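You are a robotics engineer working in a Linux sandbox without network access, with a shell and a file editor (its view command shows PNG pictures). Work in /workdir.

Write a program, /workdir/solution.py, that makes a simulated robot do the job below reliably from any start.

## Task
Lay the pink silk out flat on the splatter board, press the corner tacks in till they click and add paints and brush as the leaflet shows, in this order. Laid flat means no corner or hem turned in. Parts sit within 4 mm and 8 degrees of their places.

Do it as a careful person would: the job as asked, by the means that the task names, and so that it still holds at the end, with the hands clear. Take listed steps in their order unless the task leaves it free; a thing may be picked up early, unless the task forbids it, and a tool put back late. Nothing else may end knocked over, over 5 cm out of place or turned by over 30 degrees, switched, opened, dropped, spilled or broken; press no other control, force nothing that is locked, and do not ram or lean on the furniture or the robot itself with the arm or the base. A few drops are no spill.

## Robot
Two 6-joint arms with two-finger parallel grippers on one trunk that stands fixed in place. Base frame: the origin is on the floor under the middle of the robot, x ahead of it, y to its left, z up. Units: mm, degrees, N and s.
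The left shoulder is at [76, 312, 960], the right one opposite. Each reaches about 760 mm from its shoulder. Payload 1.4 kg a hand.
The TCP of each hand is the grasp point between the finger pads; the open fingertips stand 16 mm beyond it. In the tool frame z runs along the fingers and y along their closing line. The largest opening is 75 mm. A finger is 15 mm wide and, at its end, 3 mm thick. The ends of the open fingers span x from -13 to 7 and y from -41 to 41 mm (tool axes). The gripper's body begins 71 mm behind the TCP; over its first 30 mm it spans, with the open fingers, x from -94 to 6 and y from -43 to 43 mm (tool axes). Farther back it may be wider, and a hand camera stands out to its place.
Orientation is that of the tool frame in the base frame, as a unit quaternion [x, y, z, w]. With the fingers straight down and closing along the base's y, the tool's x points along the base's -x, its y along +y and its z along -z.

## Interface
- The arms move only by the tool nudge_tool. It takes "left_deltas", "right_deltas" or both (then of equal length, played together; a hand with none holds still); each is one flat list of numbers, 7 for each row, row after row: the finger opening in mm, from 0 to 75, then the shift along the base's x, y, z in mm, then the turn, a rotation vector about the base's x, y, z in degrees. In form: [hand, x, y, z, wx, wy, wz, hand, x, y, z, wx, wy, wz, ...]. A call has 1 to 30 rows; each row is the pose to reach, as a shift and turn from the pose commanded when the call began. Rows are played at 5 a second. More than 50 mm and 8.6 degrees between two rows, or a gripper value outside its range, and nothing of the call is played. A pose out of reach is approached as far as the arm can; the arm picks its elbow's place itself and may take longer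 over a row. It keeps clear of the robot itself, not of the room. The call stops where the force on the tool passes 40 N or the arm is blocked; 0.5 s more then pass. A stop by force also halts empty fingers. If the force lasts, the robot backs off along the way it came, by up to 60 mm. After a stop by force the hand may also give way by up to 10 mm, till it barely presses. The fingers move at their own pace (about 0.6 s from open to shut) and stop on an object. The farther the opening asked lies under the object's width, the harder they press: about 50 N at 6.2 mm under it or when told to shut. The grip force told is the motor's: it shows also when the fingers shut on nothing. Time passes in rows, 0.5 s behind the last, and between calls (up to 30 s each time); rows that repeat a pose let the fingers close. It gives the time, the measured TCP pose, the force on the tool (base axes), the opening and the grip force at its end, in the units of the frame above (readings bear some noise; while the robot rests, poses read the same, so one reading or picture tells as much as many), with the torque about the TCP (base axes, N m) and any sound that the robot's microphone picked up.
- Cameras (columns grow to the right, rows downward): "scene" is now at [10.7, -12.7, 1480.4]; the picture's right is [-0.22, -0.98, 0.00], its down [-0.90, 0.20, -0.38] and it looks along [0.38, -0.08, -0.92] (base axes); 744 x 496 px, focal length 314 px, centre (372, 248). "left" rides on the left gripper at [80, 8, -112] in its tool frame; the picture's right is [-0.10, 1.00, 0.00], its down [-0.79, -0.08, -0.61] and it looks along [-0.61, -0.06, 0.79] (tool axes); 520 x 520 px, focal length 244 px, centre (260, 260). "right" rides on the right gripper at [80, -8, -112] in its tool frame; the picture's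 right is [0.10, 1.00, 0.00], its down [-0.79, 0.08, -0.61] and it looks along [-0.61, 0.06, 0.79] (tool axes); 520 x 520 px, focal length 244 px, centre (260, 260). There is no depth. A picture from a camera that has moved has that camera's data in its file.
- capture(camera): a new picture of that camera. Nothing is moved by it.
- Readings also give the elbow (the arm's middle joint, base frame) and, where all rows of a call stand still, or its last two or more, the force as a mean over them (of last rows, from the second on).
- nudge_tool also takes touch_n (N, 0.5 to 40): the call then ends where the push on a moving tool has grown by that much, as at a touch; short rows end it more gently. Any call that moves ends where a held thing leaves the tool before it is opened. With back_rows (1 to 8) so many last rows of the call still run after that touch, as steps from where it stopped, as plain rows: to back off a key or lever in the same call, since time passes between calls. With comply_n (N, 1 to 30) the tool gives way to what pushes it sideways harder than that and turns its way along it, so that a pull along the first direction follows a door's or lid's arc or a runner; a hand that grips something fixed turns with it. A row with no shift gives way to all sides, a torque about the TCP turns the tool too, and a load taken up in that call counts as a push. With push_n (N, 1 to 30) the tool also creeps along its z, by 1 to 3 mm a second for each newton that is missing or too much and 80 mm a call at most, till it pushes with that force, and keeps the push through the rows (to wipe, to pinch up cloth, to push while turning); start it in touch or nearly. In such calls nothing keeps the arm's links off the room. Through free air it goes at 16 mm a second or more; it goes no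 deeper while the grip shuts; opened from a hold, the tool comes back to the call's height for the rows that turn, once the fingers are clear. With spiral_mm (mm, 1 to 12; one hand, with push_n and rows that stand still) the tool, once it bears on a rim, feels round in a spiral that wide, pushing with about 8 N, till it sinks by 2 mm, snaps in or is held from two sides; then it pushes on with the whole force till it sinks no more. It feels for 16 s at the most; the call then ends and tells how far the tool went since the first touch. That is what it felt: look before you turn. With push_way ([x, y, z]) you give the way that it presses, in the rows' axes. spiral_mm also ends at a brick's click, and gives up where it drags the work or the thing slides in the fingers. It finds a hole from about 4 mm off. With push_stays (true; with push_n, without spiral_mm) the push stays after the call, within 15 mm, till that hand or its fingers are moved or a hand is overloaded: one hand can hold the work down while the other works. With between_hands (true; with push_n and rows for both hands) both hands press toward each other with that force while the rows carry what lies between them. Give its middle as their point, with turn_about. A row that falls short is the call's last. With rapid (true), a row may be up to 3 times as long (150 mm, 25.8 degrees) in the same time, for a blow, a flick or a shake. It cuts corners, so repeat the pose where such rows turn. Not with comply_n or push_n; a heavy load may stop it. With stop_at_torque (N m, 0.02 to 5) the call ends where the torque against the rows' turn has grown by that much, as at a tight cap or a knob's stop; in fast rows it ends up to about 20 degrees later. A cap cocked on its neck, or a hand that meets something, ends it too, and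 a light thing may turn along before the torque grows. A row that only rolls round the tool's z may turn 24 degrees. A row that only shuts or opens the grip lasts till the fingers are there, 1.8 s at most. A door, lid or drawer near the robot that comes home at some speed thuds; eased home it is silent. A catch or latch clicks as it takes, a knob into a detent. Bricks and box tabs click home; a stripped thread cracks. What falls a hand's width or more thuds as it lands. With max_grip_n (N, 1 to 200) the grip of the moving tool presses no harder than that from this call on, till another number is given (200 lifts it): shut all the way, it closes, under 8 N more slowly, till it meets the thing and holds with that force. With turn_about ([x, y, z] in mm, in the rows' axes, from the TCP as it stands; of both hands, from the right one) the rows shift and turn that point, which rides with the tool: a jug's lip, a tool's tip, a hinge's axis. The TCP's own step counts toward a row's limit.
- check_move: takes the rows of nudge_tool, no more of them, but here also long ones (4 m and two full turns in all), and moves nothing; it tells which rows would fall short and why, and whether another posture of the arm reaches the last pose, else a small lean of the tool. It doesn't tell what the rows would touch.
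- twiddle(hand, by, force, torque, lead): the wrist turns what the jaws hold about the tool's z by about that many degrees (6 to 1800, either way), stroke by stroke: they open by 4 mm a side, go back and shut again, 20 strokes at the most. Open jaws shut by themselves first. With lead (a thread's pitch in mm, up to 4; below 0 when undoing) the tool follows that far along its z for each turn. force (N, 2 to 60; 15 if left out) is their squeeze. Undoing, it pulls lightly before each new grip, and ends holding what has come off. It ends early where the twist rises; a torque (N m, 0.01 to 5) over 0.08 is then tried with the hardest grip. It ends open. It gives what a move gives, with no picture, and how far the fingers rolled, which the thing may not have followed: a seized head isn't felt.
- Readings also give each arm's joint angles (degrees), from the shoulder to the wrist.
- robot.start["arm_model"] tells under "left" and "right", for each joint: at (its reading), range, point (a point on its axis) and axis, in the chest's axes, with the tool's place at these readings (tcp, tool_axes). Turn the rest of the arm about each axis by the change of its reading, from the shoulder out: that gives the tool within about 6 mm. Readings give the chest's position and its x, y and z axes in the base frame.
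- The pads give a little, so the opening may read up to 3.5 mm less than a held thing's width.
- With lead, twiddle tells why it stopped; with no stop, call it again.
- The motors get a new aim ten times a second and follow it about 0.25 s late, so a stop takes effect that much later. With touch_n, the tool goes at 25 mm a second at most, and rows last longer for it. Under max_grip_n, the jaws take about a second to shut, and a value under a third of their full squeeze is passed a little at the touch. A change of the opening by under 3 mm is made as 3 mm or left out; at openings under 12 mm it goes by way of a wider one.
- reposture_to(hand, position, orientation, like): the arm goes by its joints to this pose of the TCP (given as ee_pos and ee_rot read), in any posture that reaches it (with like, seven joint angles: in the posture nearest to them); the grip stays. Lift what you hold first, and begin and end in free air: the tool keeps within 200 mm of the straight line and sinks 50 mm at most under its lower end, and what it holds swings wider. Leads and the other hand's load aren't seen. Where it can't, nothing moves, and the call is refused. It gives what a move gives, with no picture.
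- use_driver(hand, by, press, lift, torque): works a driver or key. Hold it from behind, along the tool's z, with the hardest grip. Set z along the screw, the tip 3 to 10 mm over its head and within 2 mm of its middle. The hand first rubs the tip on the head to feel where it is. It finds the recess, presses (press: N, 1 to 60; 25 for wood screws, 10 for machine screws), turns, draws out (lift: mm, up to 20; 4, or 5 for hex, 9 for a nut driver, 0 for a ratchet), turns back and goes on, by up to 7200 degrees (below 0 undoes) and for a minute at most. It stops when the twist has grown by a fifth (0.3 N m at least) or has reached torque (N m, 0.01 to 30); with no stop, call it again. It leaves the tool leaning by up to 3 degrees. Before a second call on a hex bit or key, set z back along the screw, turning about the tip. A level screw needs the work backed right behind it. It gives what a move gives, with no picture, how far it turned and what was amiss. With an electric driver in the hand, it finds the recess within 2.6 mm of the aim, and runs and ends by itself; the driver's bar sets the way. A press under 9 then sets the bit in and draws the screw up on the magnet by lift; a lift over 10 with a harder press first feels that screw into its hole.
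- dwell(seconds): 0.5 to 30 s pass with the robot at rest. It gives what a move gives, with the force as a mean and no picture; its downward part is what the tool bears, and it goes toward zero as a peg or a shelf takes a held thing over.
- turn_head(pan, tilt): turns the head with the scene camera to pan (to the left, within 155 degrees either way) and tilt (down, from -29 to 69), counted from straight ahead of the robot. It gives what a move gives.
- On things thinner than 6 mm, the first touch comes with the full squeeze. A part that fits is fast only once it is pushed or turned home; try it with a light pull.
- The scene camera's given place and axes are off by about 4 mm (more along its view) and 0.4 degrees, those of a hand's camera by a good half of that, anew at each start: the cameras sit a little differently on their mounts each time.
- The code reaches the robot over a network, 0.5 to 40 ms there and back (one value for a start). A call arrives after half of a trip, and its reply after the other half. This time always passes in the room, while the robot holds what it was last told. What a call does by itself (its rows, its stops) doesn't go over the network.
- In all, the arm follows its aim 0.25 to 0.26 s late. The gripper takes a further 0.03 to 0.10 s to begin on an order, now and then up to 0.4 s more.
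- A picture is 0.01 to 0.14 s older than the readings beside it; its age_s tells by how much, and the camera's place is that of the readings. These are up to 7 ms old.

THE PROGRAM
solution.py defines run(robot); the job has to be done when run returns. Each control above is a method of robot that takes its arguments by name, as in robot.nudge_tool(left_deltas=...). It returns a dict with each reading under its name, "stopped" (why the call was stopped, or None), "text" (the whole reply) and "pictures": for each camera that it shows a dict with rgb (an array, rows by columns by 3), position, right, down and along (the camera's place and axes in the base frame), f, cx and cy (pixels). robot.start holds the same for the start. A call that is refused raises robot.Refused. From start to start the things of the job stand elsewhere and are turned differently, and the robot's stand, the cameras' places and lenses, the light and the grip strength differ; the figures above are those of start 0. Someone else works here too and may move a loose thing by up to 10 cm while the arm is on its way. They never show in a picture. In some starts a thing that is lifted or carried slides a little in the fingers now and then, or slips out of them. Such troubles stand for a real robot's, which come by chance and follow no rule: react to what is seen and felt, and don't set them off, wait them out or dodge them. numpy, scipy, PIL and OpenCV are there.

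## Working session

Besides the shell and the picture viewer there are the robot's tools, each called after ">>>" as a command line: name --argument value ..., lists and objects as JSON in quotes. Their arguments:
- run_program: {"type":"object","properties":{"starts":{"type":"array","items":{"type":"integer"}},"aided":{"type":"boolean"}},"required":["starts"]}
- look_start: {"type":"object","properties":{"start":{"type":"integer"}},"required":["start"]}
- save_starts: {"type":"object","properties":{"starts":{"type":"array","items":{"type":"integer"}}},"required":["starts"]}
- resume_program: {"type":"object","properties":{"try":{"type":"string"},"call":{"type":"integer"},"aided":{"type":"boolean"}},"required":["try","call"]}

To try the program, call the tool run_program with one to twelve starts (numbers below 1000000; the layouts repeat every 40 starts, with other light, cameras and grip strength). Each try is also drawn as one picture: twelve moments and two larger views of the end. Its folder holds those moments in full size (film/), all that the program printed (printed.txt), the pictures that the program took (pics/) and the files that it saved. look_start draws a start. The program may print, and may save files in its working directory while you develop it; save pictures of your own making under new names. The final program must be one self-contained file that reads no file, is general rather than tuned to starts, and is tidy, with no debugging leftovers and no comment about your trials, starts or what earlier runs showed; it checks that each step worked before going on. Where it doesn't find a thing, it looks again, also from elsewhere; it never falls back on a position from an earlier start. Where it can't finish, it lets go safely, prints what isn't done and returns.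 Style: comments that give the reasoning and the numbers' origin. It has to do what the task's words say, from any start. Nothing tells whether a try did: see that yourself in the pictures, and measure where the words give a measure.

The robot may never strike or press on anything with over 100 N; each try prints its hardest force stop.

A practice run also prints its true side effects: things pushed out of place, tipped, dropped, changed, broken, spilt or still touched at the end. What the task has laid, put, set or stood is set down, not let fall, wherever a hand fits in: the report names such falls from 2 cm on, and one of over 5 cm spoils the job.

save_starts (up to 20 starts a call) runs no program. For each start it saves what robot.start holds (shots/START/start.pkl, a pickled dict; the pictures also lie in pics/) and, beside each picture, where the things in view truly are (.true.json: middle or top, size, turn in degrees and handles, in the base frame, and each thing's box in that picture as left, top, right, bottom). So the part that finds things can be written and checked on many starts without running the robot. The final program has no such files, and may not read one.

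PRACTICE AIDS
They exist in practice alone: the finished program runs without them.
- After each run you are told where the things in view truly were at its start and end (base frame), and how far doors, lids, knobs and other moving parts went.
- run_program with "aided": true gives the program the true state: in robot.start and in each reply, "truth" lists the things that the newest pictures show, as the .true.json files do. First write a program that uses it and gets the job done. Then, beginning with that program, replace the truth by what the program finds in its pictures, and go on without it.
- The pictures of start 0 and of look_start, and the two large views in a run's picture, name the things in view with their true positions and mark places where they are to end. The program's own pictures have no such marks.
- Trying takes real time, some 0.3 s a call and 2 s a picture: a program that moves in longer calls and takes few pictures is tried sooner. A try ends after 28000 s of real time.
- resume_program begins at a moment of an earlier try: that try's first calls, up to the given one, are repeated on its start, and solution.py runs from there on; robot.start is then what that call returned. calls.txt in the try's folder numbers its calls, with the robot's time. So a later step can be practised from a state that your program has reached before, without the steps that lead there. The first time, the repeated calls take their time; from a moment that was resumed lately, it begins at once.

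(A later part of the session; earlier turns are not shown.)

>>> run_program --starts '[240,241,242,243,246,247,249,251,252,253]'

```text
start 240: the program ran to its end; ended at 1616 s after 985 calls; force stops 0; side effects: none; picture: runs/033_start240/film.png
truly, at the start (base frame, mm): pink silk middle [463.0, -441.0, 757.0], its own corners [[489.0, -379.0, 740.0], [502.0, -508.0, 740.0], [393.0, -540.0, 740.0], [397.0, -328.0, 742.0]], 43% lying open; splatter board top [500.0, -140.0, 760.0], turned -90.0 degrees; red paint pot middle [499.0, 256.0, 760.0], turned 24.0 degrees; blue paint pot middle [633.0, 201.0, 760.0], turned 178.0 degrees; black paint pot middle [697.0, 285.0, 760.0], turned 103.0 degrees; yellow paint pot middle [531.0, 157.0, 760.0], turned -98.0 degrees; white splatter brush middle [566.0, 332.0, 754.0], turned -102.0 degrees; silk tack middle [299.0, 144.0, 759.0], turned 63.0 degrees; silk tack middle [399.0, 263.0, 764.0], turned -133.0 degrees; silk tack middle [398.0, 114.0, 757.0], turned 9.0 degrees; silk tack middle [594.0, 128.0, 756.0], turned 37.0 degrees; tack block middle [390.0, 205.0, 749.0], turned -90.0 degrees; brush rest middle [560.0, 334.0, 747.0], turned -102.0 degrees
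truly, at the end (base frame, mm): pink silk middle [500.0, -140.0, 761.0], its own corners [[625.0, -17.0, 760.0], [622.0, -265.0, 760.0], [375.0, -264.0, 760.0], [377.0, -16.0, 762.0]], 100% lying open; splatter board top [500.0, -140.0, 760.0], turned -90.0 degrees; red paint pot middle [555.0, 59.0, 769.0], turned 30.0 degrees; blue paint pot middle [496.0, 58.0, 769.0], turned -171.0 degrees; black paint pot middle [438.0, 58.0, 769.0], turned 108.0 degrees; yellow paint pot middle [381.0, 59.0, 769.0], turned -98.0 degrees; white splatter brush middle [617.0, 58.0, 841.0], turned -145.0 degrees; silk tack middle [631.0, -235.0, 768.0], turned 18.0 degrees; silk tack middle [369.0, -235.0, 768.0], turned 157.0 degrees; silk tack middle [631.0, -45.0, 768.0], turned -49.0 degrees; silk tack middle [369.0, -45.0, 768.0], turned 16.0 degrees; tack block middle [390.0, 205.0, 749.0], turned -90.0 degrees
The splatter board is set up.

start 241: the program ran to its end; ended at 756 s after 577 calls; force stops 0; side effects: none; picture: runs/033_start241/film.png
truly, at the start (base frame, mm): pink silk middle [413.0, -391.0, 757.0], its own corners [[439.0, -329.0, 740.0], [452.0, -458.0, 740.0], [343.0, -490.0, 740.0], [347.0, -278.0, 742.0]], 43% lying open; splatter board top [450.0, -90.0, 760.0], turned -90.0 degrees; red paint pot middle [544.0, 197.0, 760.0], turned -78.0 degrees; blue paint pot middle [614.0, 269.0, 760.0], turned -70.0 degrees; black paint pot middle [479.0, 217.0, 760.0], turned -177.0 degrees; yellow paint pot middle [549.0, 267.0, 760.0], turned -92.0 degrees; white splatter brush middle [426.0, 385.0, 754.0], turned -94.0 degrees; silk tack middle [621.0, 368.0, 759.0], turned -78.0 degrees; silk tack middle [451.0, 283.0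, 759.0], turned 42.0 degrees; silk tack middle [288.0, 192.0, 764.0], turned 179.0 degrees; silk tack middle [289.0, 370.0, 759.0], turned -43.0 degrees; brush rest middle [420.0, 386.0, 747.0], turned -94.0 degrees; tack block middle [331.0, 252.0, 749.0], turned -87.0 degrees
truly, at the end (base frame, mm): pink silk middle [450.0, -89.0, 761.0], its own corners [[573.0, 36.0, 760.0], [574.0, -212.0, 760.0], [326.0, -213.0, 760.0], [329.0, 35.0, 761.0]], 100% lying open; splatter board top [450.0, -90.0, 760.0], turned -90.0 degrees; red paint pot middle [504.0, 108.0, 769.0], turned -27.0 degrees; blue paint pot middle [447.0, 108.0, 769.0], turned -71.0 degrees; black paint pot middle [388.0, 108.0, 769.0], turned 163.0 degrees; yellow paint pot middle [330.0, 109.0, 769.0], turned -81.0 degrees; white splatter brush middle [568.0, 108.0, 841.0], turned -125.0 degrees; silk tack middle [581.0, 5.0, 768.0], turned -123.0 degrees; silk tack middle [319.0, -185.0, 768.0], turned -38.0 degrees; silk tack middle [581.0, -185.0, 768.0], turned 119.0 degrees; silk tack middle [319.0, 5.0, 768.0], turned -158.0 degrees; brush rest middle [420.0, 385.0, 747.0], turned -95.0 degrees; tack block middle [331.0, 252.0, 749.0], turned -88.0 degrees
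The splatter board is set up.

start 242: the program ran to its end; ended at 900 s after 679 calls; force stops 0; side effects: none; picture: runs/033_start242/film.png
truly, at the start (base frame, mm): pink silk middle [363.0, -291.0, 757.0], its own corners [[389.0, -229.0, 740.0], [402.0, -359.0, 740.0], [293.0, -391.0, 740.0], [297.0, -178.0, 742.0]], 43% lying open; splatter board top [400.0, 10.0, 760.0], turned -90.0 degrees; red paint pot middle [411.0, 333.0, 760.0], turned -120.0 degrees; blue paint pot middle [641.0, 296.0, 760.0], turned -111.0 degrees; black paint pot middle [390.0, 406.0, 760.0], turned -69.0 degrees; yellow paint pot middle [543.0, 326.0, 760.0], turned 109.0 degrees; white splatter brush middle [499.0, 483.0, 754.0], turned -96.0 degrees; silk tack middle [400.0, 263.0, 757.0], turned 143.0 degrees; silk tack middle [301.0, 270.0, 759.0], turned -179.0 degrees; silk tack middle [232.0, 375.0, 764.0], turned -30.0 degrees; silk tack middle [320.0, 472.0, 759.0], turned 61.0 degrees; tack block middle [290.0, 355.0, 749.0], turned -90.0 degrees; brush rest middle [494.0, 484.0, 747.0], turned -96.0 degrees
truly, at the end (base frame, mm): pink silk middle [399.0, 9.0, 760.0], its own corners [[523.0, 134.0, 760.0], [524.0, -114.0, 760.0], [278.0, -115.0, 760.0], [275.0, 133.0, 761.0]], 100% lying open; splatter board top [400.0, 10.0, 760.0], turned -90.0 degrees; red paint pot middle [454.0, 208.0, 769.0], turned -75.0 degrees; blue paint pot middle [396.0, 208.0, 769.0], turned -111.0 degrees; black paint pot middle [338.0, 208.0, 769.0], turned -79.0 degrees; yellow paint pot middle [280.0, 208.0, 769.0], turned 100.0 degrees; white splatter brush middle [517.0, 207.0, 841.0], turned -140.0 degrees; silk tack middle [269.0, -85.0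, 768.0], turned -45.0 degrees; silk tack middle [531.0, 105.0, 768.0], turned -118.0 degrees; silk tack middle [269.0, 105.0, 768.0], turned -95.0 degrees; silk tack middle [531.0, -85.0, 768.0], turned -60.0 degrees; tack block middle [290.0, 355.0, 749.0], turned -90.0 degrees; brush rest middle [494.0, 483.0, 747.0], turned -96.0 degrees
The splatter board is set up.

start 243: the program ran to its end; ended at 894 s after 676 calls; force stops 0; side effects: none; picture: runs/033_start243/film.png
truly, at the start (base frame, mm): pink silk middle [463.0, -341.0, 757.0], its own corners [[489.0, -279.0, 740.0], [502.0, -408.0, 740.0], [393.0, -440.0, 740.0], [397.0, -228.0, 742.0]], 43% lying open; splatter board top [500.0, -40.0, 760.0], turned -90.0 degrees; red paint pot middle [424.0, 470.0, 760.0], turned -141.0 degrees; blue paint pot middle [670.0, 322.0, 760.0], turned -173.0 degrees; black paint pot middle [632.0, 267.0, 760.0], turned 178.0 degrees; yellow paint pot middle [562.0, 278.0, 760.0], turned 43.0 degrees; white splatter brush middle [566.0, 410.0, 754.0], turned -73.0 degrees; silk tack middle [335.0, 411.0, 759.0], turned -41.0 degrees; silk tack middle [298.0, 291.0, 759.0], turned -117.0 degrees; silk tack middle [536.0, 214.0, 757.0], turned -102.0 degrees; silk tack middle [494.0, 288.0, 759.0], turned -62.0 degrees; tack block middle [390.0, 305.0, 749.0], turned -90.0 degrees; brush rest middle [560.0, 409.0, 747.0], turned -73.0 degrees
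truly, at the end (base frame, mm): pink silk middle [500.0, -40.0, 761.0], its own corners [[623.0, 85.0, 760.0], [624.0, -163.0, 760.0], [376.0, -163.0, 760.0], [378.0, 84.0, 761.0]], 100% lying open; splatter board top [500.0, -40.0, 760.0], turned -90.0 degrees; red paint pot middle [555.0, 158.0, 769.0], turned -166.0 degrees; blue paint pot middle [497.0, 158.0, 769.0], turned 148.0 degrees; black paint pot middle [438.0, 158.0, 769.0], turned -172.0 degrees; yellow paint pot middle [381.0, 159.0, 769.0], turned 48.0 degrees; white splatter brush middle [618.0, 158.0, 841.0], turned -142.0 degrees; silk tack middle [369.0, 55.0, 768.0], turned -146.0 degrees; silk tack middle [631.0, -135.0, 768.0], turned -156.0 degrees; silk tack middle [631.0, 55.0, 768.0], turned -164.0 degrees; silk tack middle [369.0, -135.0, 768.0], turned -122.0 degrees; tack block middle [390.0, 305.0, 749.0], turned -90.0 degrees
The splatter board is set up.

start 246: the program ran to its end; ended at 1529 s after 1005 calls; force stops 0; side effects: none; picture: runs/033_start246/film.png
truly, at the start (base frame, mm): pink silk middle [413.0, -341.0, 757.0], its own corners [[439.0, -279.0, 740.0], [452.0, -409.0, 740.0], [343.0, -441.0, 740.0], [347.0, -228.0, 742.0]], 43% lying open; splatter board top [450.0, -40.0, 760.0], turned -90.0 degrees; red paint pot middle [374.0, 471.0, 760.0], turned 71.0 degrees; blue paint pot middle [449.0, 272.0, 760.0], turned -88.0 degrees; black paint pot middle [526.0, 339.0, 760.0], turned 11.0 degrees; yellow paint pot middle [655.0, 251.0, 760.0], turned 16.0 degrees; white splatter brush middle [518.0, 433.0, 754.0], turned -68.0 degrees; silk tack middle [460.0, 353.0, 759.0], turned -63.0 degrees; silk tack middle [561.0,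 250.0, 759.0], turned -8.0 degrees; silk tack middle [272.0, 197.0, 759.0], turned 168.0 degrees; silk tack middle [462.0, 223.0, 756.0], turned 79.0 degrees; tack block middle [340.0, 305.0, 749.0], turned -90.0 degrees; brush rest middle [512.0, 431.0, 747.0], turned -68.0 degrees
truly, at the end (base frame, mm): pink silk middle [450.0, -39.0, 760.0], its own corners [[574.0, 85.0, 760.0], [573.0, -163.0, 760.0], [327.0, -163.0, 760.0], [325.0, 85.0, 761.0]], 100% lying open; splatter board top [450.0, -40.0, 760.0], turned -90.0 degrees; red paint pot middle [505.0, 157.0, 769.0], turned 40.0 degrees; blue paint pot middle [447.0, 158.0, 769.0], turned -87.0 degrees; black paint pot middle [388.0, 158.0, 769.0], turned 21.0 degrees; yellow paint pot middle [331.0, 158.0, 769.0], turned -4.0 degrees; white splatter brush middle [568.0, 158.0, 841.0], turned -120.0 degrees; silk tack middle [581.0, 55.0, 768.0], turned -98.0 degrees; silk tack middle [319.0, -135.0, 768.0], turned -74.0 degrees; silk tack middle [581.0, -135.0, 768.0], turned 79.0 degrees; silk tack middle [319.0, 55.0, 768.0], turned 97.0 degrees; tack block middle [340.0, 305.0, 749.0], turned -90.0 degrees; brush rest middle [512.0, 430.0, 747.0], turned -69.0 degrees
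The splatter board is set up.

start 247: the program ran to its end; ended at 1336 s after 957 calls; force stops 0; side effects: none; picture: runs/033_start247/film.png
truly, at the start (base frame, mm): pink silk middle [413.0, -491.0, 757.0], its own corners [[439.0, -429.0, 740.0], [452.0, -558.0, 740.0], [343.0, -590.0, 740.0], [347.0, -378.0, 742.0]], 43% lying open; splatter board top [450.0, -190.0, 760.0], turned -90.0 degrees; red paint pot middle [521.0, 207.0, 760.0], turned -79.0 degrees; blue paint pot middle [492.0, 114.0, 760.0], turned 16.0 degrees; black paint pot middle [270.0, 57.0, 760.0], turned -13.0 degrees; yellow paint pot middle [615.0, 84.0, 760.0], turned 11.0 degrees; white splatter brush middle [422.0, 306.0, 754.0], turned -101.0 degrees; silk tack middle [355.0, 233.0, 756.0], turned -30.0 degrees; silk tack middle [304.0, 296.0, 759.0], turned -80.0 degrees; silk tack middle [417.0, 93.0, 759.0], turned -153.0 degrees; silk tack middle [731.0, 152.0, 759.0], turned 58.0 degrees; brush rest middle [416.0, 307.0, 747.0], turned -101.0 degrees; tack block middle [340.0, 155.0, 749.0], turned -90.0 degrees
truly, at the end (base frame, mm): pink silk middle [450.0, -190.0, 761.0], its own corners [[572.0, -65.0, 760.0], [574.0, -313.0, 761.0], [327.0, -314.0, 760.0], [326.0, -67.0, 761.0]], 100% lying open; splatter board top [450.0, -190.0, 760.0], turned -90.0 degrees; red paint pot middle [505.0, 8.0, 769.0], turned -58.0 degrees; blue paint pot middle [446.0, 8.0, 769.0], turned 51.0 degrees; black paint pot middle [389.0, 9.0, 769.0], turned 52.0 degrees; yellow paint pot middle [331.0, 8.0, 769.0], turned 11.0 degrees; white splatter brush middle [568.0, 8.0, 841.0], turned -125.0 degrees; silk tack middle [319.0, -95.0, 768.0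], turned 169.0 degrees; silk tack middle [581.0, -95.0, 768.0], turned -180.0 degrees; silk tack middle [581.0, -285.0, 768.0], turned -138.0 degrees; silk tack middle [319.0, -285.0, 768.0], turned 23.0 degrees; brush rest middle [416.0, 307.0, 747.0], turned -101.0 degrees; tack block middle [340.0, 155.0, 749.0], turned -90.0 degrees
The splatter board is set up.

start 249: the program ran to its end; ended at 829 s after 616 calls; force stops 0; side effects: none; picture: runs/033_start249/film.png
truly, at the start (base frame, mm): pink silk middle [363.0, -341.0, 757.0], its own corners [[389.0, -279.0, 740.0], [402.0, -409.0, 740.0], [293.0, -441.0, 740.0], [297.0, -228.0, 742.0]], 43% lying open; splatter board top [400.0, -40.0, 760.0], turned -90.0 degrees; red paint pot middle [474.0, 332.0, 760.0], turned 143.0 degrees; blue paint pot middle [549.0, 405.0, 760.0], turned -168.0 degrees; black paint pot middle [408.0, 356.0, 760.0], turned -23.0 degrees; yellow paint pot middle [240.0, 436.0, 760.0], turned -78.0 degrees; white splatter brush middle [376.0, 425.0, 754.0], turned -106.0 degrees; silk tack middle [275.0, 215.0, 757.0], turned -6.0 degrees; silk tack middle [226.0, 336.0, 756.0], turned 62.0 degrees; silk tack middle [556.0, 253.0, 759.0], turned 94.0 degrees; silk tack middle [414.0, 222.0, 759.0], turned 118.0 degrees; tack block middle [296.0, 312.0, 749.0], turned -91.0 degrees; brush rest middle [370.0, 427.0, 747.0], turned -106.0 degrees
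truly, at the end (base frame, mm): pink silk middle [400.0, -40.0, 761.0], its own corners [[523.0, 84.0, 760.0], [524.0, -162.0, 760.0], [276.0, -163.0, 760.0], [278.0, 85.0, 761.0]], 100% lying open; splatter board top [400.0, -40.0, 760.0], turned -90.0 degrees; red paint pot middle [454.0, 158.0, 769.0], turned 168.0 degrees; blue paint pot middle [396.0, 158.0, 769.0], turned -158.0 degrees; black paint pot middle [338.0, 158.0, 769.0], turned -83.0 degrees; yellow paint pot middle [280.0, 158.0, 769.0], turned -50.0 degrees; white splatter brush middle [519.0, 157.0, 841.0], turned -127.0 degrees; silk tack middle [531.0, 55.0, 768.0], turned -123.0 degrees; silk tack middle [269.0, 55.0, 768.0], turned 91.0 degrees; silk tack middle [531.0, -135.0, 768.0], turned 69.0 degrees; silk tack middle [269.0, -135.0, 768.0], turned 88.0 degrees; brush rest middle [369.0, 425.0, 747.0], turned -107.0 degrees; tack block middle [296.0, 312.0, 749.0], turned -91.0 degrees
The splatter board is set up.

start 251: the program ran to its end; ended at 780 s after 581 calls; force stops 0; side effects: none; picture: runs/033_start251/film.png
truly, at the start (base frame, mm): pink silk middle [463.0, -441.0, 757.0], its own corners [[489.0, -379.0, 740.0], [502.0, -508.0, 740.0], [393.0, -540.0, 740.0], [397.0, -328.0, 742.0]], 43% lying open; splatter board top [500.0, -140.0, 760.0], turned -90.0 degrees; red paint pot middle [555.0, 200.0, 760.0], turned -8.0 degrees; blue paint pot middle [659.0, 291.0, 760.0], turned 5.0 degrees; black paint pot middle [376.0, 351.0, 760.0], turned 104.0 degrees; yellow paint pot middle [622.0, 145.0, 760.0], turned 136.0 degrees; white splatter brush middle [509.0, 299.0, 754.0], turned -94.0 degrees; silk tack middle [322.0, 169.0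, 756.0], turned 16.0 degrees; silk tack middle [313.0, 324.0, 759.0], turned 151.0 degrees; silk tack middle [325.0, 87.0, 759.0], turned 77.0 degrees; silk tack middle [435.0, 127.0, 759.0], turned 83.0 degrees; tack block middle [390.0, 205.0, 749.0], turned -90.0 degrees; brush rest middle [503.0, 300.0, 747.0], turned -94.0 degrees
truly, at the end (base frame, mm): pink silk middle [501.0, -140.0, 760.0], its own corners [[625.0, -16.0, 760.0], [625.0, -263.0, 760.0], [377.0, -263.0, 760.0], [378.0, -15.0, 761.0]], 100% lying open; splatter board top [500.0, -140.0, 760.0], turned -90.0 degrees; red paint pot middle [555.0, 58.0, 769.0], turned 23.0 degrees; blue paint pot middle [497.0, 58.0, 769.0], turned 5.0 degrees; black paint pot middle [438.0, 58.0, 769.0], turned 124.0 degrees; yellow paint pot middle [381.0, 58.0, 769.0], turned 167.0 degrees; white splatter brush middle [617.0, 59.0, 841.0], turned -124.0 degrees; silk tack middle [369.0, -45.0, 768.0], turned -88.0 degrees; silk tack middle [631.0, -235.0, 768.0], turned 89.0 degrees; silk tack middle [369.0, -235.0, 768.0], turned 86.0 degrees; silk tack middle [631.0, -45.0, 768.0], turned 18.0 degrees; tack block middle [390.0, 205.0, 749.0], turned -90.0 degrees; brush rest middle [503.0, 300.0, 747.0], turned -94.0 degrees
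The splatter board is set up.

start 252: the program ran to its end; ended at 1240 s after 728 calls; force stops 0; side effects: none; picture: runs/033_start252/film.png
truly, at the start (base frame, mm): pink silk middle [463.0, -441.0, 757.0], its own corners [[489.0, -379.0, 740.0], [502.0, -509.0, 740.0], [393.0, -541.0, 740.0], [397.0, -328.0, 742.0]], 43% lying open; splatter board top [500.0, -140.0, 760.0], turned -90.0 degrees; red paint pot middle [622.0, 306.0, 760.0], turned 94.0 degrees; blue paint pot middle [316.0, 121.0, 760.0], turned -34.0 degrees; black paint pot middle [433.0, 364.0, 760.0], turned 91.0 degrees; yellow paint pot middle [567.0, 237.0, 760.0], turned 38.0 degrees; white splatter brush middle [494.0, 309.0, 754.0], turned -82.0 degrees; silk tack middle [337.0, 248.0, 759.0], turned -42.0 degrees; silk tack middle [370.0, 325.0, 759.0], turned 2.0 degrees; silk tack middle [480.0, 145.0, 757.0], turned 155.0 degrees; silk tack middle [618.0, 158.0, 759.0], turned 106.0 degrees; tack block middle [443.0, 208.0, 749.0], turned -83.0 degrees; brush rest middle [488.0, 308.0, 747.0], turned -82.0 degrees
truly, at the end (base frame, mm): pink silk middle [500.0, -141.0, 761.0], its own corners [[624.0, -17.0, 762.0], [622.0, -265.0, 760.0], [376.0, -264.0, 760.0], [376.0, -17.0, 761.0]], 100% lying open; splatter board top [500.0, -140.0, 760.0], turned -90.0 degrees; red paint pot middle [622.0, 306.0, 760.0], turned 94.0 degrees; blue paint pot middle [316.0, 121.0, 760.0], turned -34.0 degrees; black paint pot middle [433.0, 364.0, 760.0], turned 91.0 degrees; yellow paint pot middle [567.0, 237.0, 760.0], turned 38.0 degrees; white splatter brush middle [494.0, 309.0, 754.0], turned -82.0 degrees; silk tack middle [341.0, 192.0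, 756.0], turned 28.0 degrees; silk tack middle [631.0, -45.0, 768.0], turned 12.0 degrees; silk tack middle [631.0, -235.0, 768.0], turned 153.0 degrees; silk tack middle [369.0, -235.0, 768.0], turned 56.0 degrees; brush rest middle [488.0, 308.0, 747.0], turned -82.0 degrees; tack block middle [443.0, 209.0, 749.0], turned -83.0 degrees
Stopped, as no hand can take the tack to its place. Not done: tack, red pot, blue pot, black pot, yellow pot, brush.

start 253: the program ran to its end; ended at 34 s after 19 calls; force stops 0; side effects: none; picture: runs/033_start253/film.png
truly, at the start (base frame, mm): pink silk middle [413.0, -391.0, 757.0], its own corners [[439.0, -329.0, 740.0], [452.0, -458.0, 740.0], [343.0, -490.0, 740.0], [347.0, -278.0, 742.0]], 43% lying open; splatter board top [450.0, -90.0, 760.0], turned -90.0 degrees; red paint pot middle [629.0, 390.0, 760.0], turned 115.0 degrees; blue paint pot middle [337.0, 375.0, 760.0], turned -74.0 degrees; black paint pot middle [623.0, 319.0, 760.0], turned -168.0 degrees; yellow paint pot middle [607.0, 252.0, 760.0], turned -87.0 degrees; white splatter brush middle [474.0, 410.0, 754.0], turned -97.0 degrees; silk tack middle [537.0, 179.0, 759.0], turned 47.0 degrees; silk tack middle [273.0, 196.0, 756.0], turned 134.0 degrees; silk tack middle [346.0, 164.0, 757.0], turned 48.0 degrees; silk tack middle [410.0, 305.0, 756.0], turned -136.0 degrees; tack block middle [340.0, 255.0, 749.0], turned -90.0 degrees; brush rest middle [469.0, 411.0, 747.0], turned -97.0 degrees
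truly, at the end (base frame, mm): pink silk middle [413.0, -391.0, 757.0], its own corners [[439.0, -329.0, 740.0], [452.0, -458.0, 740.0], [343.0, -490.0, 740.0], [347.0, -278.0, 742.0]], 43% lying open; splatter board top [450.0, -90.0, 760.0], turned -90.0 degrees; red paint pot middle [629.0, 390.0, 760.0], turned 115.0 degrees; blue paint pot middle [337.0, 375.0, 760.0], turned -74.0 degrees; black paint pot middle [623.0, 319.0, 760.0], turned -168.0 degrees; yellow paint pot middle [607.0, 252.0, 760.0], turned -87.0 degrees; white splatter brush middle [474.0, 410.0, 754.0], turned -97.0 degrees; silk tack middle [537.0, 179.0, 759.0], turned 47.0 degrees; silk tack middle [273.0, 196.0, 756.0], turned 134.0 degrees; silk tack middle [346.0, 164.0, 757.0], turned 48.0 degrees; silk tack middle [410.0, 305.0, 756.0], turned -136.0 degrees; tack block middle [340.0, 255.0, 749.0], turned -90.0 degrees; brush rest middle [469.0, 411.0, 747.0], turned -97.0 degrees
Stopped, as the left hand's camera does not find the board. Not done: silk, tacks, paints, brush.
```

```bash
cd /workdir && ls && ls runs/033_start253 runs/033_start253/pics && cat runs/033_start253/printed.txt && cat runs/033_start253/calls.txt | head -40
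```

```text
dev
pics
runs
shots
solution.py
start0
v
runs/033_start253:
calls.txt
film
film.png
pics
printed.txt
solution.py

runs/033_start253/pics:
000_left.json
000_left.png
000_right.json
000_right.png
000_scene.json
000_scene.png
005_scene.json
005_scene.png
006_scene.json
006_scene.png
009_left.json
009_left.png
011_left.json
011_left.png
013_left.json
013_left.png
016_left.json
016_left.png
018_left.json
018_left.png
021_left.json
021_left.png
Stopped, as the left hand's camera does not find the board. Not done: silk, tacks, paints, brush.
1 2.5 s nudge_tool
2 6.7 s nudge_tool
3 7.7 s turn_head
4 7.7 s capture
5 8.2 s capture
6 13.8 s nudge_tool
7 13.8 s capture
8 15.5 s nudge_tool
9 15.5 s capture
10 17.9 s nudge_tool
11 17.9 s capture
12 19.9 s nudge_tool
13 19.9 s capture
14 22.8 s nudge_tool
15 22.8 s capture
16 26.7 s nudge_tool
17 26.7 s capture
18 30.4 s nudge_tool
19 34.0 s nudge_tool
```

```bash
cd /workdir && cat dev/src/10_geometry.py dev/src/20_board.py
```

```text
"""Set up the splatter board: silk, tacks, paints and brush, in that order.

All places are in the board's frame: origin in the middle of the drawn square,
x away from the robot, y toward the wooden strip, z up. Units: mm, degrees, N.
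"""
from contextlib import suppress
from copy import copy

import cv2
import numpy as np
from scipy.spatial.transform import Rotation

UP = np.array([0.0, 0.0, 1.0])
HANDS = ("left", "right")


class Trouble(Exception):
    """A step did not work out; whoever catches it tries again or gives up."""


# ---------------------------------------------------------------- geometry

def vec(*values):
    return np.array(values, float)


def norm(v):
    return np.linalg.norm(v, axis=-1)


def unit(v):
    return v / (norm(v)[..., None] + 1e-12)


def sin(degrees):
    return np.sin(np.radians(degrees))


def cos(degrees):
    return np.cos(np.radians(degrees))


def atan2(y, x):
    return np.degrees(np.arctan2(y, x))


def bearing(v):
    return atan2(v[..., 1], v[..., 0])


def angle_between(a, b):
    return np.degrees(np.arccos(np.clip((unit(a) * unit(b)).sum(-1), -1, 1)))


def heading(degrees):
    """Level unit vectors with these bearings."""
    return np.stack([cos(degrees), sin(degrees), 0.0 * np.asarray(degrees)], -1)


def rot(axis, degrees):
    """Rotation matrices about "x", "y" or "z", for any array of angles."""
    k = "xyz".index(axis)
    i, j = (k + 1) % 3, (k + 2) % 3
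    R = np.zeros(np.shape(degrees) + (3, 3))
    R[..., k, k] = 1
    R[..., i, i] = R[..., j, j] = cos(degrees)
    R[..., j, i] = sin(degrees)
    R[..., i, j] = -R[..., j, i]
    return R


def turn(rotvec):
    return Rotation.from_rotvec(rotvec, degrees=True).as_matrix()


def rotvec(R):
    return Rotation.from_matrix(R).as_rotvec(degrees=True)


def inverse(R):
    return np.swapaxes(R, -1, -2)


def apply(R, v):
    return (R @ np.asarray(v, float)[..., None])[..., 0]


def frame_about(axis):
    """Some rotation matrix whose z is this axis."""
    x = unit(np.cross(np.eye(3)[np.argmin(abs(axis))], axis))
    return np.column_stack([x, np.cross(axis, x), axis])


def grid(*ranges):
    """All combinations of the values, one in each row."""
    return np.stack(np.meshgrid(*ranges, indexing="ij"), -1).reshape(-1, len(ranges)).astype(float)


def tool(yaw=0.0, lean=0.0, roll=0.0):
    """Fingers down, leaning toward the bearing `yaw` and rolled about themselves."""
    return rot("z", yaw) @ rot("y", -np.asarray(lean)) @ rot("z", roll) @ FINGERS_DOWN


def ramp(x, low, high):
    """0 at `low`, 1 at `high`, whichever is the greater."""
    return np.clip((x - low) / (high - low), 0, 1)


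def wrap(degrees):
    return (degrees + 180) % 360 - 180


class Solid:
    """A box with these half sizes or, if `turned`, a cylinder about its z."""

    def __init__(self, centre, half, axes=np.eye(3), turned=False):
        self.centre, self.half, self.axes, self.turned = vec(*centre), vec(*half), axes, turned

    def distance(self, points):
        local = abs((points - self.centre) @ self.axes)
        if self.turned:
            local[..., 0], local[..., 1] = norm(local[..., :2]), 0
        out = local - self.half
        return norm(np.maximum(out, 0)) + np.minimum(out.max(-1), 0)

    def corners(self):
        local = grid((-1, 1), (-1, 1), (-1, 1))
        if self.turned:
            local = np.vstack([heading(np.arange(0, 360, 30)) + end * UP for end in (-1, 1)])
        return self.centre + (local * self.half) @ self.axes.T


# -------------------------------------------------------------- kinematics
# Link sizes are those of robot.start["arm_model"]. Both arms are alike when
# the joints are counted as: swing, shoulder, elbow, wrist pitch, wrist yaw, roll.

FINGERS_DOWN = np.diag([-1.0, 1.0, -1.0])
ARM_BASE = {"left": vec(60, 300, 960), "right": vec(60, -300, 960)}
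SHOULDER_OUT, UPPER_ARM, FOREARM, WRIST_LINK = 20.0, 264.0, 252.24, 74.0
FOREARM_KINK = 13.76
WRIST_TO_TCP = vec(44, 0, 166.3)
# The elbow's low end is not its stop: nearly stretched, the arm cannot be steered.
JOINT_LOW = vec(-120, -60, 24, -88, -88, -118)
JOINT_HIGH = vec(120, 118, 165, 88, 88, 118)


def link_angles(q):
    """Forward lean from the upright of upper arm, forearm and wrist link."""
    return q[..., 1], q[..., 1] + q[..., 2] - FOREARM_KINK, q[..., 1] + q[..., 2] + q[..., 3]


def forward(q):
    """TCP pose, from the arm's base, for joint angles (..., 6)."""
    a, b, c = link_angles(q)
    out = SHOULDER_OUT + UPPER_ARM * sin(a) + FOREARM * sin(b) + WRIST_LINK * sin(c)
    up = UPPER_ARM * cos(a) + FOREARM * cos(b) + WRIST_LINK * cos(c)
    wrist = np.stack([out * cos(q[..., 0]), out * sin(q[..., 0]), up], -1)
    R = rot("z", q[..., 0]) @ rot("y", c - 180) @ rot("x", q[..., 4]) @ rot("z", q[..., 5]) @ FINGERS_DOWN
    return wrist + R @ WRIST_TO_TCP, R


def backward(p, R):
    """Joint angles for TCP poses, elbow up. Out of reach, the elbow is under its limit."""
    wrist = p - R @ WRIST_TO_TCP
    swing = bearing(wrist)
    M = rot("z", -swing) @ R @ FINGERS_DOWN
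    pitch = atan2(M[..., 0, 2], M[..., 2, 2]) + 180
    yaw = np.degrees(np.arcsin(np.clip(-M[..., 1, 2], -1, 1)))
    out = norm(wrist[..., :2]) - SHOULDER_OUT - WRIST_LINK * sin(pitch)
    up = wrist[..., 2] - WRIST_LINK * cos(pitch)
    spread = (out ** 2 + up ** 2 - UPPER_ARM ** 2 - FOREARM ** 2) / (2 * UPPER_ARM * FOREARM)
    bend = np.degrees(np.arccos(np.clip(spread, -1, 1)))
    shoulder = atan2(out, up) - atan2(FOREARM * sin(bend), UPPER_ARM + FOREARM * cos(bend))
    elbow = bend + FOREARM_KINK
    return np.stack([swing, shoulder, elbow, pitch - shoulder - elbow, yaw, atan2(M[..., 1, 0], M[..., 1, 1])], -1)


def levers(q):
    """The torque (N m) that each joint needs for one newton at the TCP along x, y and z."""
    p = forward(q + np.vstack([np.zeros(6), np.eye(6) * 0.01]))[0]
    return (p[1:] - p[0]) / np.radians(0.01) / 1000


def joint_room(q):
    """Degrees left to the nearest joint limit."""
    return np.minimum(q - JOINT_LOW, JOINT_HIGH - q).min(-1)


def gravity_load(q):
    """Rough share of the arm's weight that bends each joint: its lever, scaled to about 1."""
    a, b, c = link_angles(q)
    hand = (WRIST_LINK + 60 * cos(q[..., 4])) * sin(c)
    fore = FOREARM * sin(b) + hand / 2
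    return np.stack([0 * a, (1.3 * UPPER_ARM * sin(a) + fore) / 500, fore / 250, hand / 100, sin(q[..., 4]), 0 * a], -1)


# --------------------------------------------------------------- the board
# Its measures come from close pictures of it; they are good to about 0.3 mm.

TABLE = -20.0
BOARD_HALF, STRIP_END, OUTLINE = 154.8, 240.0, 125.0
HOLES = {(i, j): vec(131.0 * i, 95.0 * j, 0) for i in (-1, 1) for j in (-1, 1)}
HOLE_MARK, RING = 5.3, 25.8
# The leaflet puts each pot into the ring of its colour.
WELLS = {colour: vec(-119.0 + 58.0 * k, 198.0, 0) for k, colour in enumerate(("yellow", "black", "blue", "red"))}
HOLDER, HOLDER_HALF = vec(119.0, 198.0, 30.0), 15.0
PAINT = {"table": (150, 175, 160), "board": (188, 200, 212), "wood": (214, 183, 134), "yellow": (235, 205, 50),
         "black": (60, 60, 62), "blue": (70, 110, 215), "red": (215, 60, 60)}
# Tests for each material, on red and blue less green (as shares of the brightness), the brightness (160 on the
# table) and how near the pixel is to burning out. Each ramp lies midway between the material and its like.
LOOKS = {
    "teal": lambda r, b, light, burnt: (ramp(r, -0.24, -0.5), ramp(b, 0.25, 0.1)),
    "yellow": lambda r, b, light, burnt: (ramp(b + r, -0.25, -0.55), ramp(r, -0.15, -0.03)),
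    "black": lambda r, b, light, burnt: (ramp(light + 50 * ramp(r + b, -0.13, -0.22), 110, 75),
                                         ramp(abs(r - b), 0.25, 0.14)),
    "blue": lambda r, b, light, burnt: (ramp(b, 0.15, 0.45),),
    "red": lambda r, b, light, burnt: (ramp(r + b, 0.3, 0.8), ramp(r, 0.1, 0.3)),
    "white": lambda r, b, light, burnt: (ramp(light, 100, 140), ramp(r, -0.1, -0.05), ramp(r - b, 0.25, 0.15)),
    "wood": lambda r, b, light, burnt: (ramp(r, 0.03, 0.15), ramp(b, -0.14, -0.24), ramp(b + r, -0.5, -0.3)),
    "table": lambda r, b, light, burnt: (ramp(r + b, -0.1, -0.17), ramp(r + b, -0.48, -0.38)),
    # In its sheen, or where it burns out, pink fades to white, and only the board's blue tinge tells the two apart.
    "silk": lambda r, b, light, burnt: (ramp(r - b / 2 + 0.09 * np.maximum(burnt, ramp(light, 195, 230)), 0, 0.09),
                                        ramp(b, -0.16, -0.09), ramp(r, 0.7, 0.5), ramp(light, 60, 90)),
}


def sample(image, uv):
    """Bilinear samples at pixel places (..., n, 2); zero outside the picture."""
    flat = uv.reshape(-1, uv.shape[-2], 2).astype(np.float32)
    values = cv2.remap(image, flat[..., 0], flat[..., 1], cv2.INTER_LINEAR)
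    return values.reshape(uv.shape[:-1] + image.shape[2:])


def blur(image, sigma):
    return cv2.GaussianBlur(image.astype(np.float32), (0, 0), sigma)


def grow(mask, pixels):
    disc = cv2.getStructuringElement(cv2.MORPH_ELLIPSE, (2 * pixels + 1,) * 2)
    return cv2.dilate(mask.astype(np.uint8), disc) > 0


def shrink(mask, pixels):
    return ~grow(~mask, pixels)


def blobs(mask, least):
    """The mask's connected pieces of at least so many pixels, largest first."""
    count, labels, stats, _ = cv2.connectedComponentsWithStats(mask.astype(np.uint8))
    order = sorted(range(1, count), key=lambda k: -stats[k, 4])
    return [labels == k for k in order if stats[k, 4] >= least]


def pixels_of(mask):
    return np.argwhere(mask)[:, ::-1].astype(float)


class View:
    """A picture with its camera's pose; `free` marks the pixels that no hand covers."""

    def __init__(self, picture, position=None, axes=None):
        self.rgb = np.asarray(picture["rgb"])
        self.smooth = blur(self.rgb, 0.7)
        self.f = picture["f"]
        self.centre = vec(picture["cx"], picture["cy"]) - 0.5
        if position is None:
            position = vec(*picture["position"])
            axes = turn(rotvec(np.column_stack([picture[k] for k in ("right", "down", "along")])))
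        self.p, self.R = position, axes
        self.free = np.ones(self.rgb.shape[:2], np.float32)
        self.gain, self.maps, self.solids = np.ones(3), {}, []

    def project(self, points, R=None):
        local = (points - self.p) @ (self.R if R is None else R)
        return local[..., :2] / np.maximum(local[..., 2:], 1.0) * self.f + self.centre

    def rays(self, uv):
        flat = (uv - self.centre) / self.f
        return unit(np.concatenate([flat, np.ones_like(flat[..., :1])], -1) @ self.R.T)

    def on_level(self, uv, z):
        """Where the pixels' rays meet the level z; rays that rise end far away."""
        d = self.rays(uv)
        return self.p + d * (z - self.p[2]) / np.minimum(d[..., 2:], -1e-3)

    def sees(self, points):
        return sample(self.free, self.project(np.atleast_2d(points))) > 0.99

    def screened(self, points):
        """Which points lie in, or close behind, one of the view's solids."""
        way = points + np.arange(3, 50, 3)[:, None, None] * unit(self.p - points)
        return np.min([solid.distance(way).min(0) for solid in self.solids], 0) < 0.8

    def shift(self, change):
        self.p, self.R = self.p + change[:3], turn(change[3:]) @ self.R

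    def outline_of(self, points):
        """Mask of the convex body that these points span."""
        mask = np.zeros(self.free.shape, np.uint8)
        ahead = points[(points - self.p) @ self.R[:, 2] > 5]
        if len(ahead) > 2:
            uv = np.clip(self.project(ahead), -2e4, 2e4)
            cv2.fillConvexPoly(mask, cv2.convexHull(np.round(uv).astype(np.int32)), 1)
        return mask > 0

    def hide(self, points, margin):
        self.free[grow(self.outline_of(points), margin)] = 0

    def balance(self, usual):
        """Find exposure and colour cast from the table and the board's rim, if enough of them shows."""
        points = grid(np.arange(-195, 170, 12), np.arange(-200, 480, 12), [0])
        points = points[abs(points).max(1) > OUTLINE + 8]
        points[:, 2] = ground(points)
        ratio = ((sample(self.smooth, self.project(points)) + 1) / board_colours(points))[self.sees(points)]
        if usual is not None:
            # A camera keeps its cast, so what has quite another colour is something that lies on the table.
            self.gain, ratio = usual, ratio[abs(ratio / ratio[:, 1:2] - usual / usual[1]).max(1) < 0.15]
        if len(ratio) > 30:
            self.gain = np.median(ratio / ratio[:, 1:2], 0) * np.percentile(ratio[:, 1], 60)

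    def likeness(self, material):
        """For each pixel, from 0 to 1, how much it looks like this material."""
        if material not in self.maps:
            colour = self.smooth / np.float32(self.gain)
            light = colour.mean(2)
            # The added 10 keeps the grain of dark pixels from passing for colour.
            r, g, b = np.moveaxis(colour / (light[..., None] + 10), 2, 0)
            burnt = ramp(self.smooth[..., 0], 235, 253)
            self.maps[material] = np.minimum.reduce(LOOKS[material](r - g, b - g, light, burnt)).astype(np.float32)
        return self.maps[material]


def ground(points):
    """Height of the board or the table under these places."""
    x, y = points[..., 0], points[..., 1]
    return np.where((abs(x) < BOARD_HALF) & (y > -BOARD_HALF) & (y < STRIP_END), 0.0, TABLE)


def board_edges():
    """Rows of: point, direction across the edge, RGB weights of the step there, 1 for a thin dark line."""
    rows, grey = [], (0.58, 0.58, 0.58)
    # Board to table loses mostly blue, board to wood gains red as well, wood to table loses red.
    off_board, onto_wood, off_wood = (-0.45, 0, -0.9), (0.4, 0, -0.9), (-1, 0, 0)

    def line(a, b, across, weights, thin=0):
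        for p in np.linspace(a, b, int(norm(vec(*a) - b) / 7.5))[1:-1]:
            rows.append([*p, 0, *across, 0, *weights, thin])

    def circle(centre, radius, weights, count):
        for d in heading(np.arange(count) * 360 / count):
            rows.append([*(centre + radius * d), *d, *weights, 0])

    h, s, o = BOARD_HALF, STRIP_END, OUTLINE
    for k in (-1, 1):
        line((k * o, -o), (k * o, o), (1, 0), grey, 1)
        line((-o, k * o), (o, k * o), (0, 1), grey, 1)
        line((k * h, -h), (k * h, h), (k, 0), off_board)
        line((k * h, h), (k * h, s), (k, 0), off_wood)
    line((-h, -h), (h, -h), (0, -1), off_board)
    line((-h, h), (h, h), (0, 1), onto_wood)
    line((-h, s), (h, s), (0, 1), off_wood)
    for hole in HOLES.values():
        circle(hole, HOLE_MARK, grey, 12)
    for colour, well in WELLS.items():
        circle(well, RING, unit(vec(*PAINT["wood"]) - PAINT[colour]), 24)
    return np.array(rows, float)


def board_colours(points):
    """The colour to be expected at these places on and around the empty board."""
    x, y = points[..., 0], points[..., 1]
    colours = np.zeros(x.shape + (3,), np.float32) + np.float32(PAINT["table"])
    on_board = ground(points) == 0
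    colours[on_board] = PAINT["board"]
    colours[on_board & (y > BOARD_HALF)] = PAINT["wood"]
    for colour, well in WELLS.items():
        colours[abs(np.hypot(x - well[0], y - well[1]) - RING + 3) < 3] = PAINT[colour]
    return colours


BOARD_EDGES = board_edges()
# Red against blue, green against both, and a little brightness: hue tells the
# materials apart whatever the light is.
OPPONENT = np.float32([[1, 0, -1], [-1.5, 3, -1.5], [0.15, 0.15, 0.15]]).T


def search_board(view):
    """Rough board pose in the view's own frame, by correlating a plan view with the board's colours."""
    step, best = 4.0, (-1.0, None, None)
    xs, ys = np.arange(-172, 173, step), np.arange(-172, 260, step)
    pattern = blur(board_colours(grid(xs, ys).reshape(len(xs), len(ys), 2)), 0.8) @ OPPONENT
    across, along = np.arange(-50, 1000, step), np.arange(-800, 800, step)
    colours = view.smooth @ OPPONENT
    for z in (720, 760, 800):  # usual heights of a work table
        plan = grid(across, along, [z]).reshape(len(across), len(along), 3)
        for yaw in range(-42, 43, 6):
            R = rot("z", yaw)
            score = cv2.matchTemplate(sample(colours, view.project(plan @ R.T)), pattern, cv2.TM_CCOEFF_NORMED)
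            i, j = np.unravel_index(score.argmax(), score.shape)
            if score[i, j] > best[0]:
                best = (score[i, j], R @ vec(across[i] - xs[0], along[j] - ys[0], z), R)
    return best[1:]


def aim_at_board(view):
    """Turn a view that may be 8 degrees off until the board's colours lie where they belong."""
    points = grid(np.arange(-174, 175, 10), np.arange(-174, 262, 10), [0])
    rings = [well + (RING - 3) * heading(np.arange(0, 360, 18)) for well in WELLS.values()]
    points = np.vstack([points[abs(points).max(1) > OUTLINE]] + rings)
    wanted, colours = board_colours(points) @ OPPONENT, blur(view.rgb, 2) @ OPPONENT
    for steps in (np.arange(-8, 9, 2), np.arange(-2, 3) * 0.7):
        turns = grid(steps, steps, steps)
        uv = view.project(points, turn(turns) @ view.R)
        seen = (sample(view.free, uv) > 0.99)[..., None]
        a, b = ((c - (c * seen).sum(1, keepdims=True) / (seen.sum(1, keepdims=True) + 1e-6)) * seen
                for c in (sample(colours, uv), wanted))
        score = (a * b).sum((1, 2)) / np.sqrt((a * a).sum((1, 2)) * (b * b).sum((1, 2)) + 1)
        view.R = turn(turns[score.argmax()]) @ view.R


def find_edges(view, edges, reach):
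    """Seek each edge within `reach` pixels. Gives points, picture normals, offsets and how many should show."""
    points, across = edges[:, :3], edges[:, 3:6]
    uv = view.project(points)
    normal = unit((view.project(points + 0.1 * np.cross(across, UP)) - uv)[:, ::-1] * (1, -1))
    zoom = ((view.project(points + 0.1 * across) - uv) * normal).sum(1) * 10
    normal *= np.sign(zoom)[:, None]
    steps = np.arange(-reach - 2, reach + 2.01, 0.5)
    path = uv[:, None] + steps[:, None] * normal[:, None]
    level = (sample(view.smooth, path) * edges[:, None, 6:9]).sum(-1)
    before, after = level[:, :-8], level[:, 8:]
    dip = 0.3 * np.minimum(before, after) + 0.35 * (before + after) - level[:, 4:-4]
    strength = np.where(edges[:, 9:] > 0, dip, level[:, 6:-2] - level[:, 2:-6])
    steps = steps[4:-4]
    k = np.clip((strength * (1 - 0.4 * (steps / reach) ** 2)).argmax(1), 1, len(steps) - 2)
    a, b, c = (strength[np.arange(len(k)), k + d] for d in (-1, 0, 1))
    offset = steps[k] + 0.5 * np.clip(0.5 * (a - c) / np.minimum(a - 2 * b + c, -1e-6), -1, 1)
    # Seen flatter than 5 mm a pixel, neighbouring edges run together; 8 grey levels is well over the grain.
    seen = (sample(view.free, path).min(1) > 0.99) & (abs(zoom) > 0.2)
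    found = seen & (b > 8)
    # The printed square may be under the silk.
    return points[found], normal[found], offset[found], (seen & (edges[:, 9] == 0)).sum()


def track_board(view, covariance):
    """Fit the view's pose to the board's edges, from a guess with that covariance.

    Gives what the edges say about the pose change d, as (A, b) with A d = b at
    unit noise. If they don't fit, it gives None and the view stays as it was.
    """
    start, prior, change = (view.p, view.R), np.linalg.inv(covariance), np.zeros(6)
    unsure = np.sqrt(np.trace(covariance[3:, 3:])) > 0.6 or np.sqrt(np.trace(covariance[:3, :3])) > 4
    for reach in (10, 6, 3, 2) if unsure else (6, 3, 2):
        points, normal, offset, seen = find_edges(view, BOARD_EDGES, reach)
        if len(points) < 25:
            break
        target = view.project(points) + offset[:, None] * normal
        for _ in range(5):
            uv = view.project(points)
            miss = ((target - uv) * normal).sum(1)
            moved = [view.project(points - d[:3], turn(d[3:]) @ view.R) for d in np.eye(6) * 0.01]
            J = ((np.array(moved) - uv) * normal).sum(-1).T * 100
            # Each point counts as 1.2 px unsure, four times its scatter, as errors along an edge go together.
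            weight = 1 / np.sqrt(1 + (miss * 5 / reach) ** 2) / 1.2
            A, b = J * weight[:, None], miss * weight
            step = np.linalg.solve(A.T @ A + prior, A.T @ b - prior @ change)
            change += step
            view.shift(step)
    else:
        if (abs(miss) < 1).sum() > max(25, 0.6 * seen):
            Q, root = np.linalg.qr(A)
            return root, Q.T @ (b - A @ step)
    view.p, view.R = start
    return None
```

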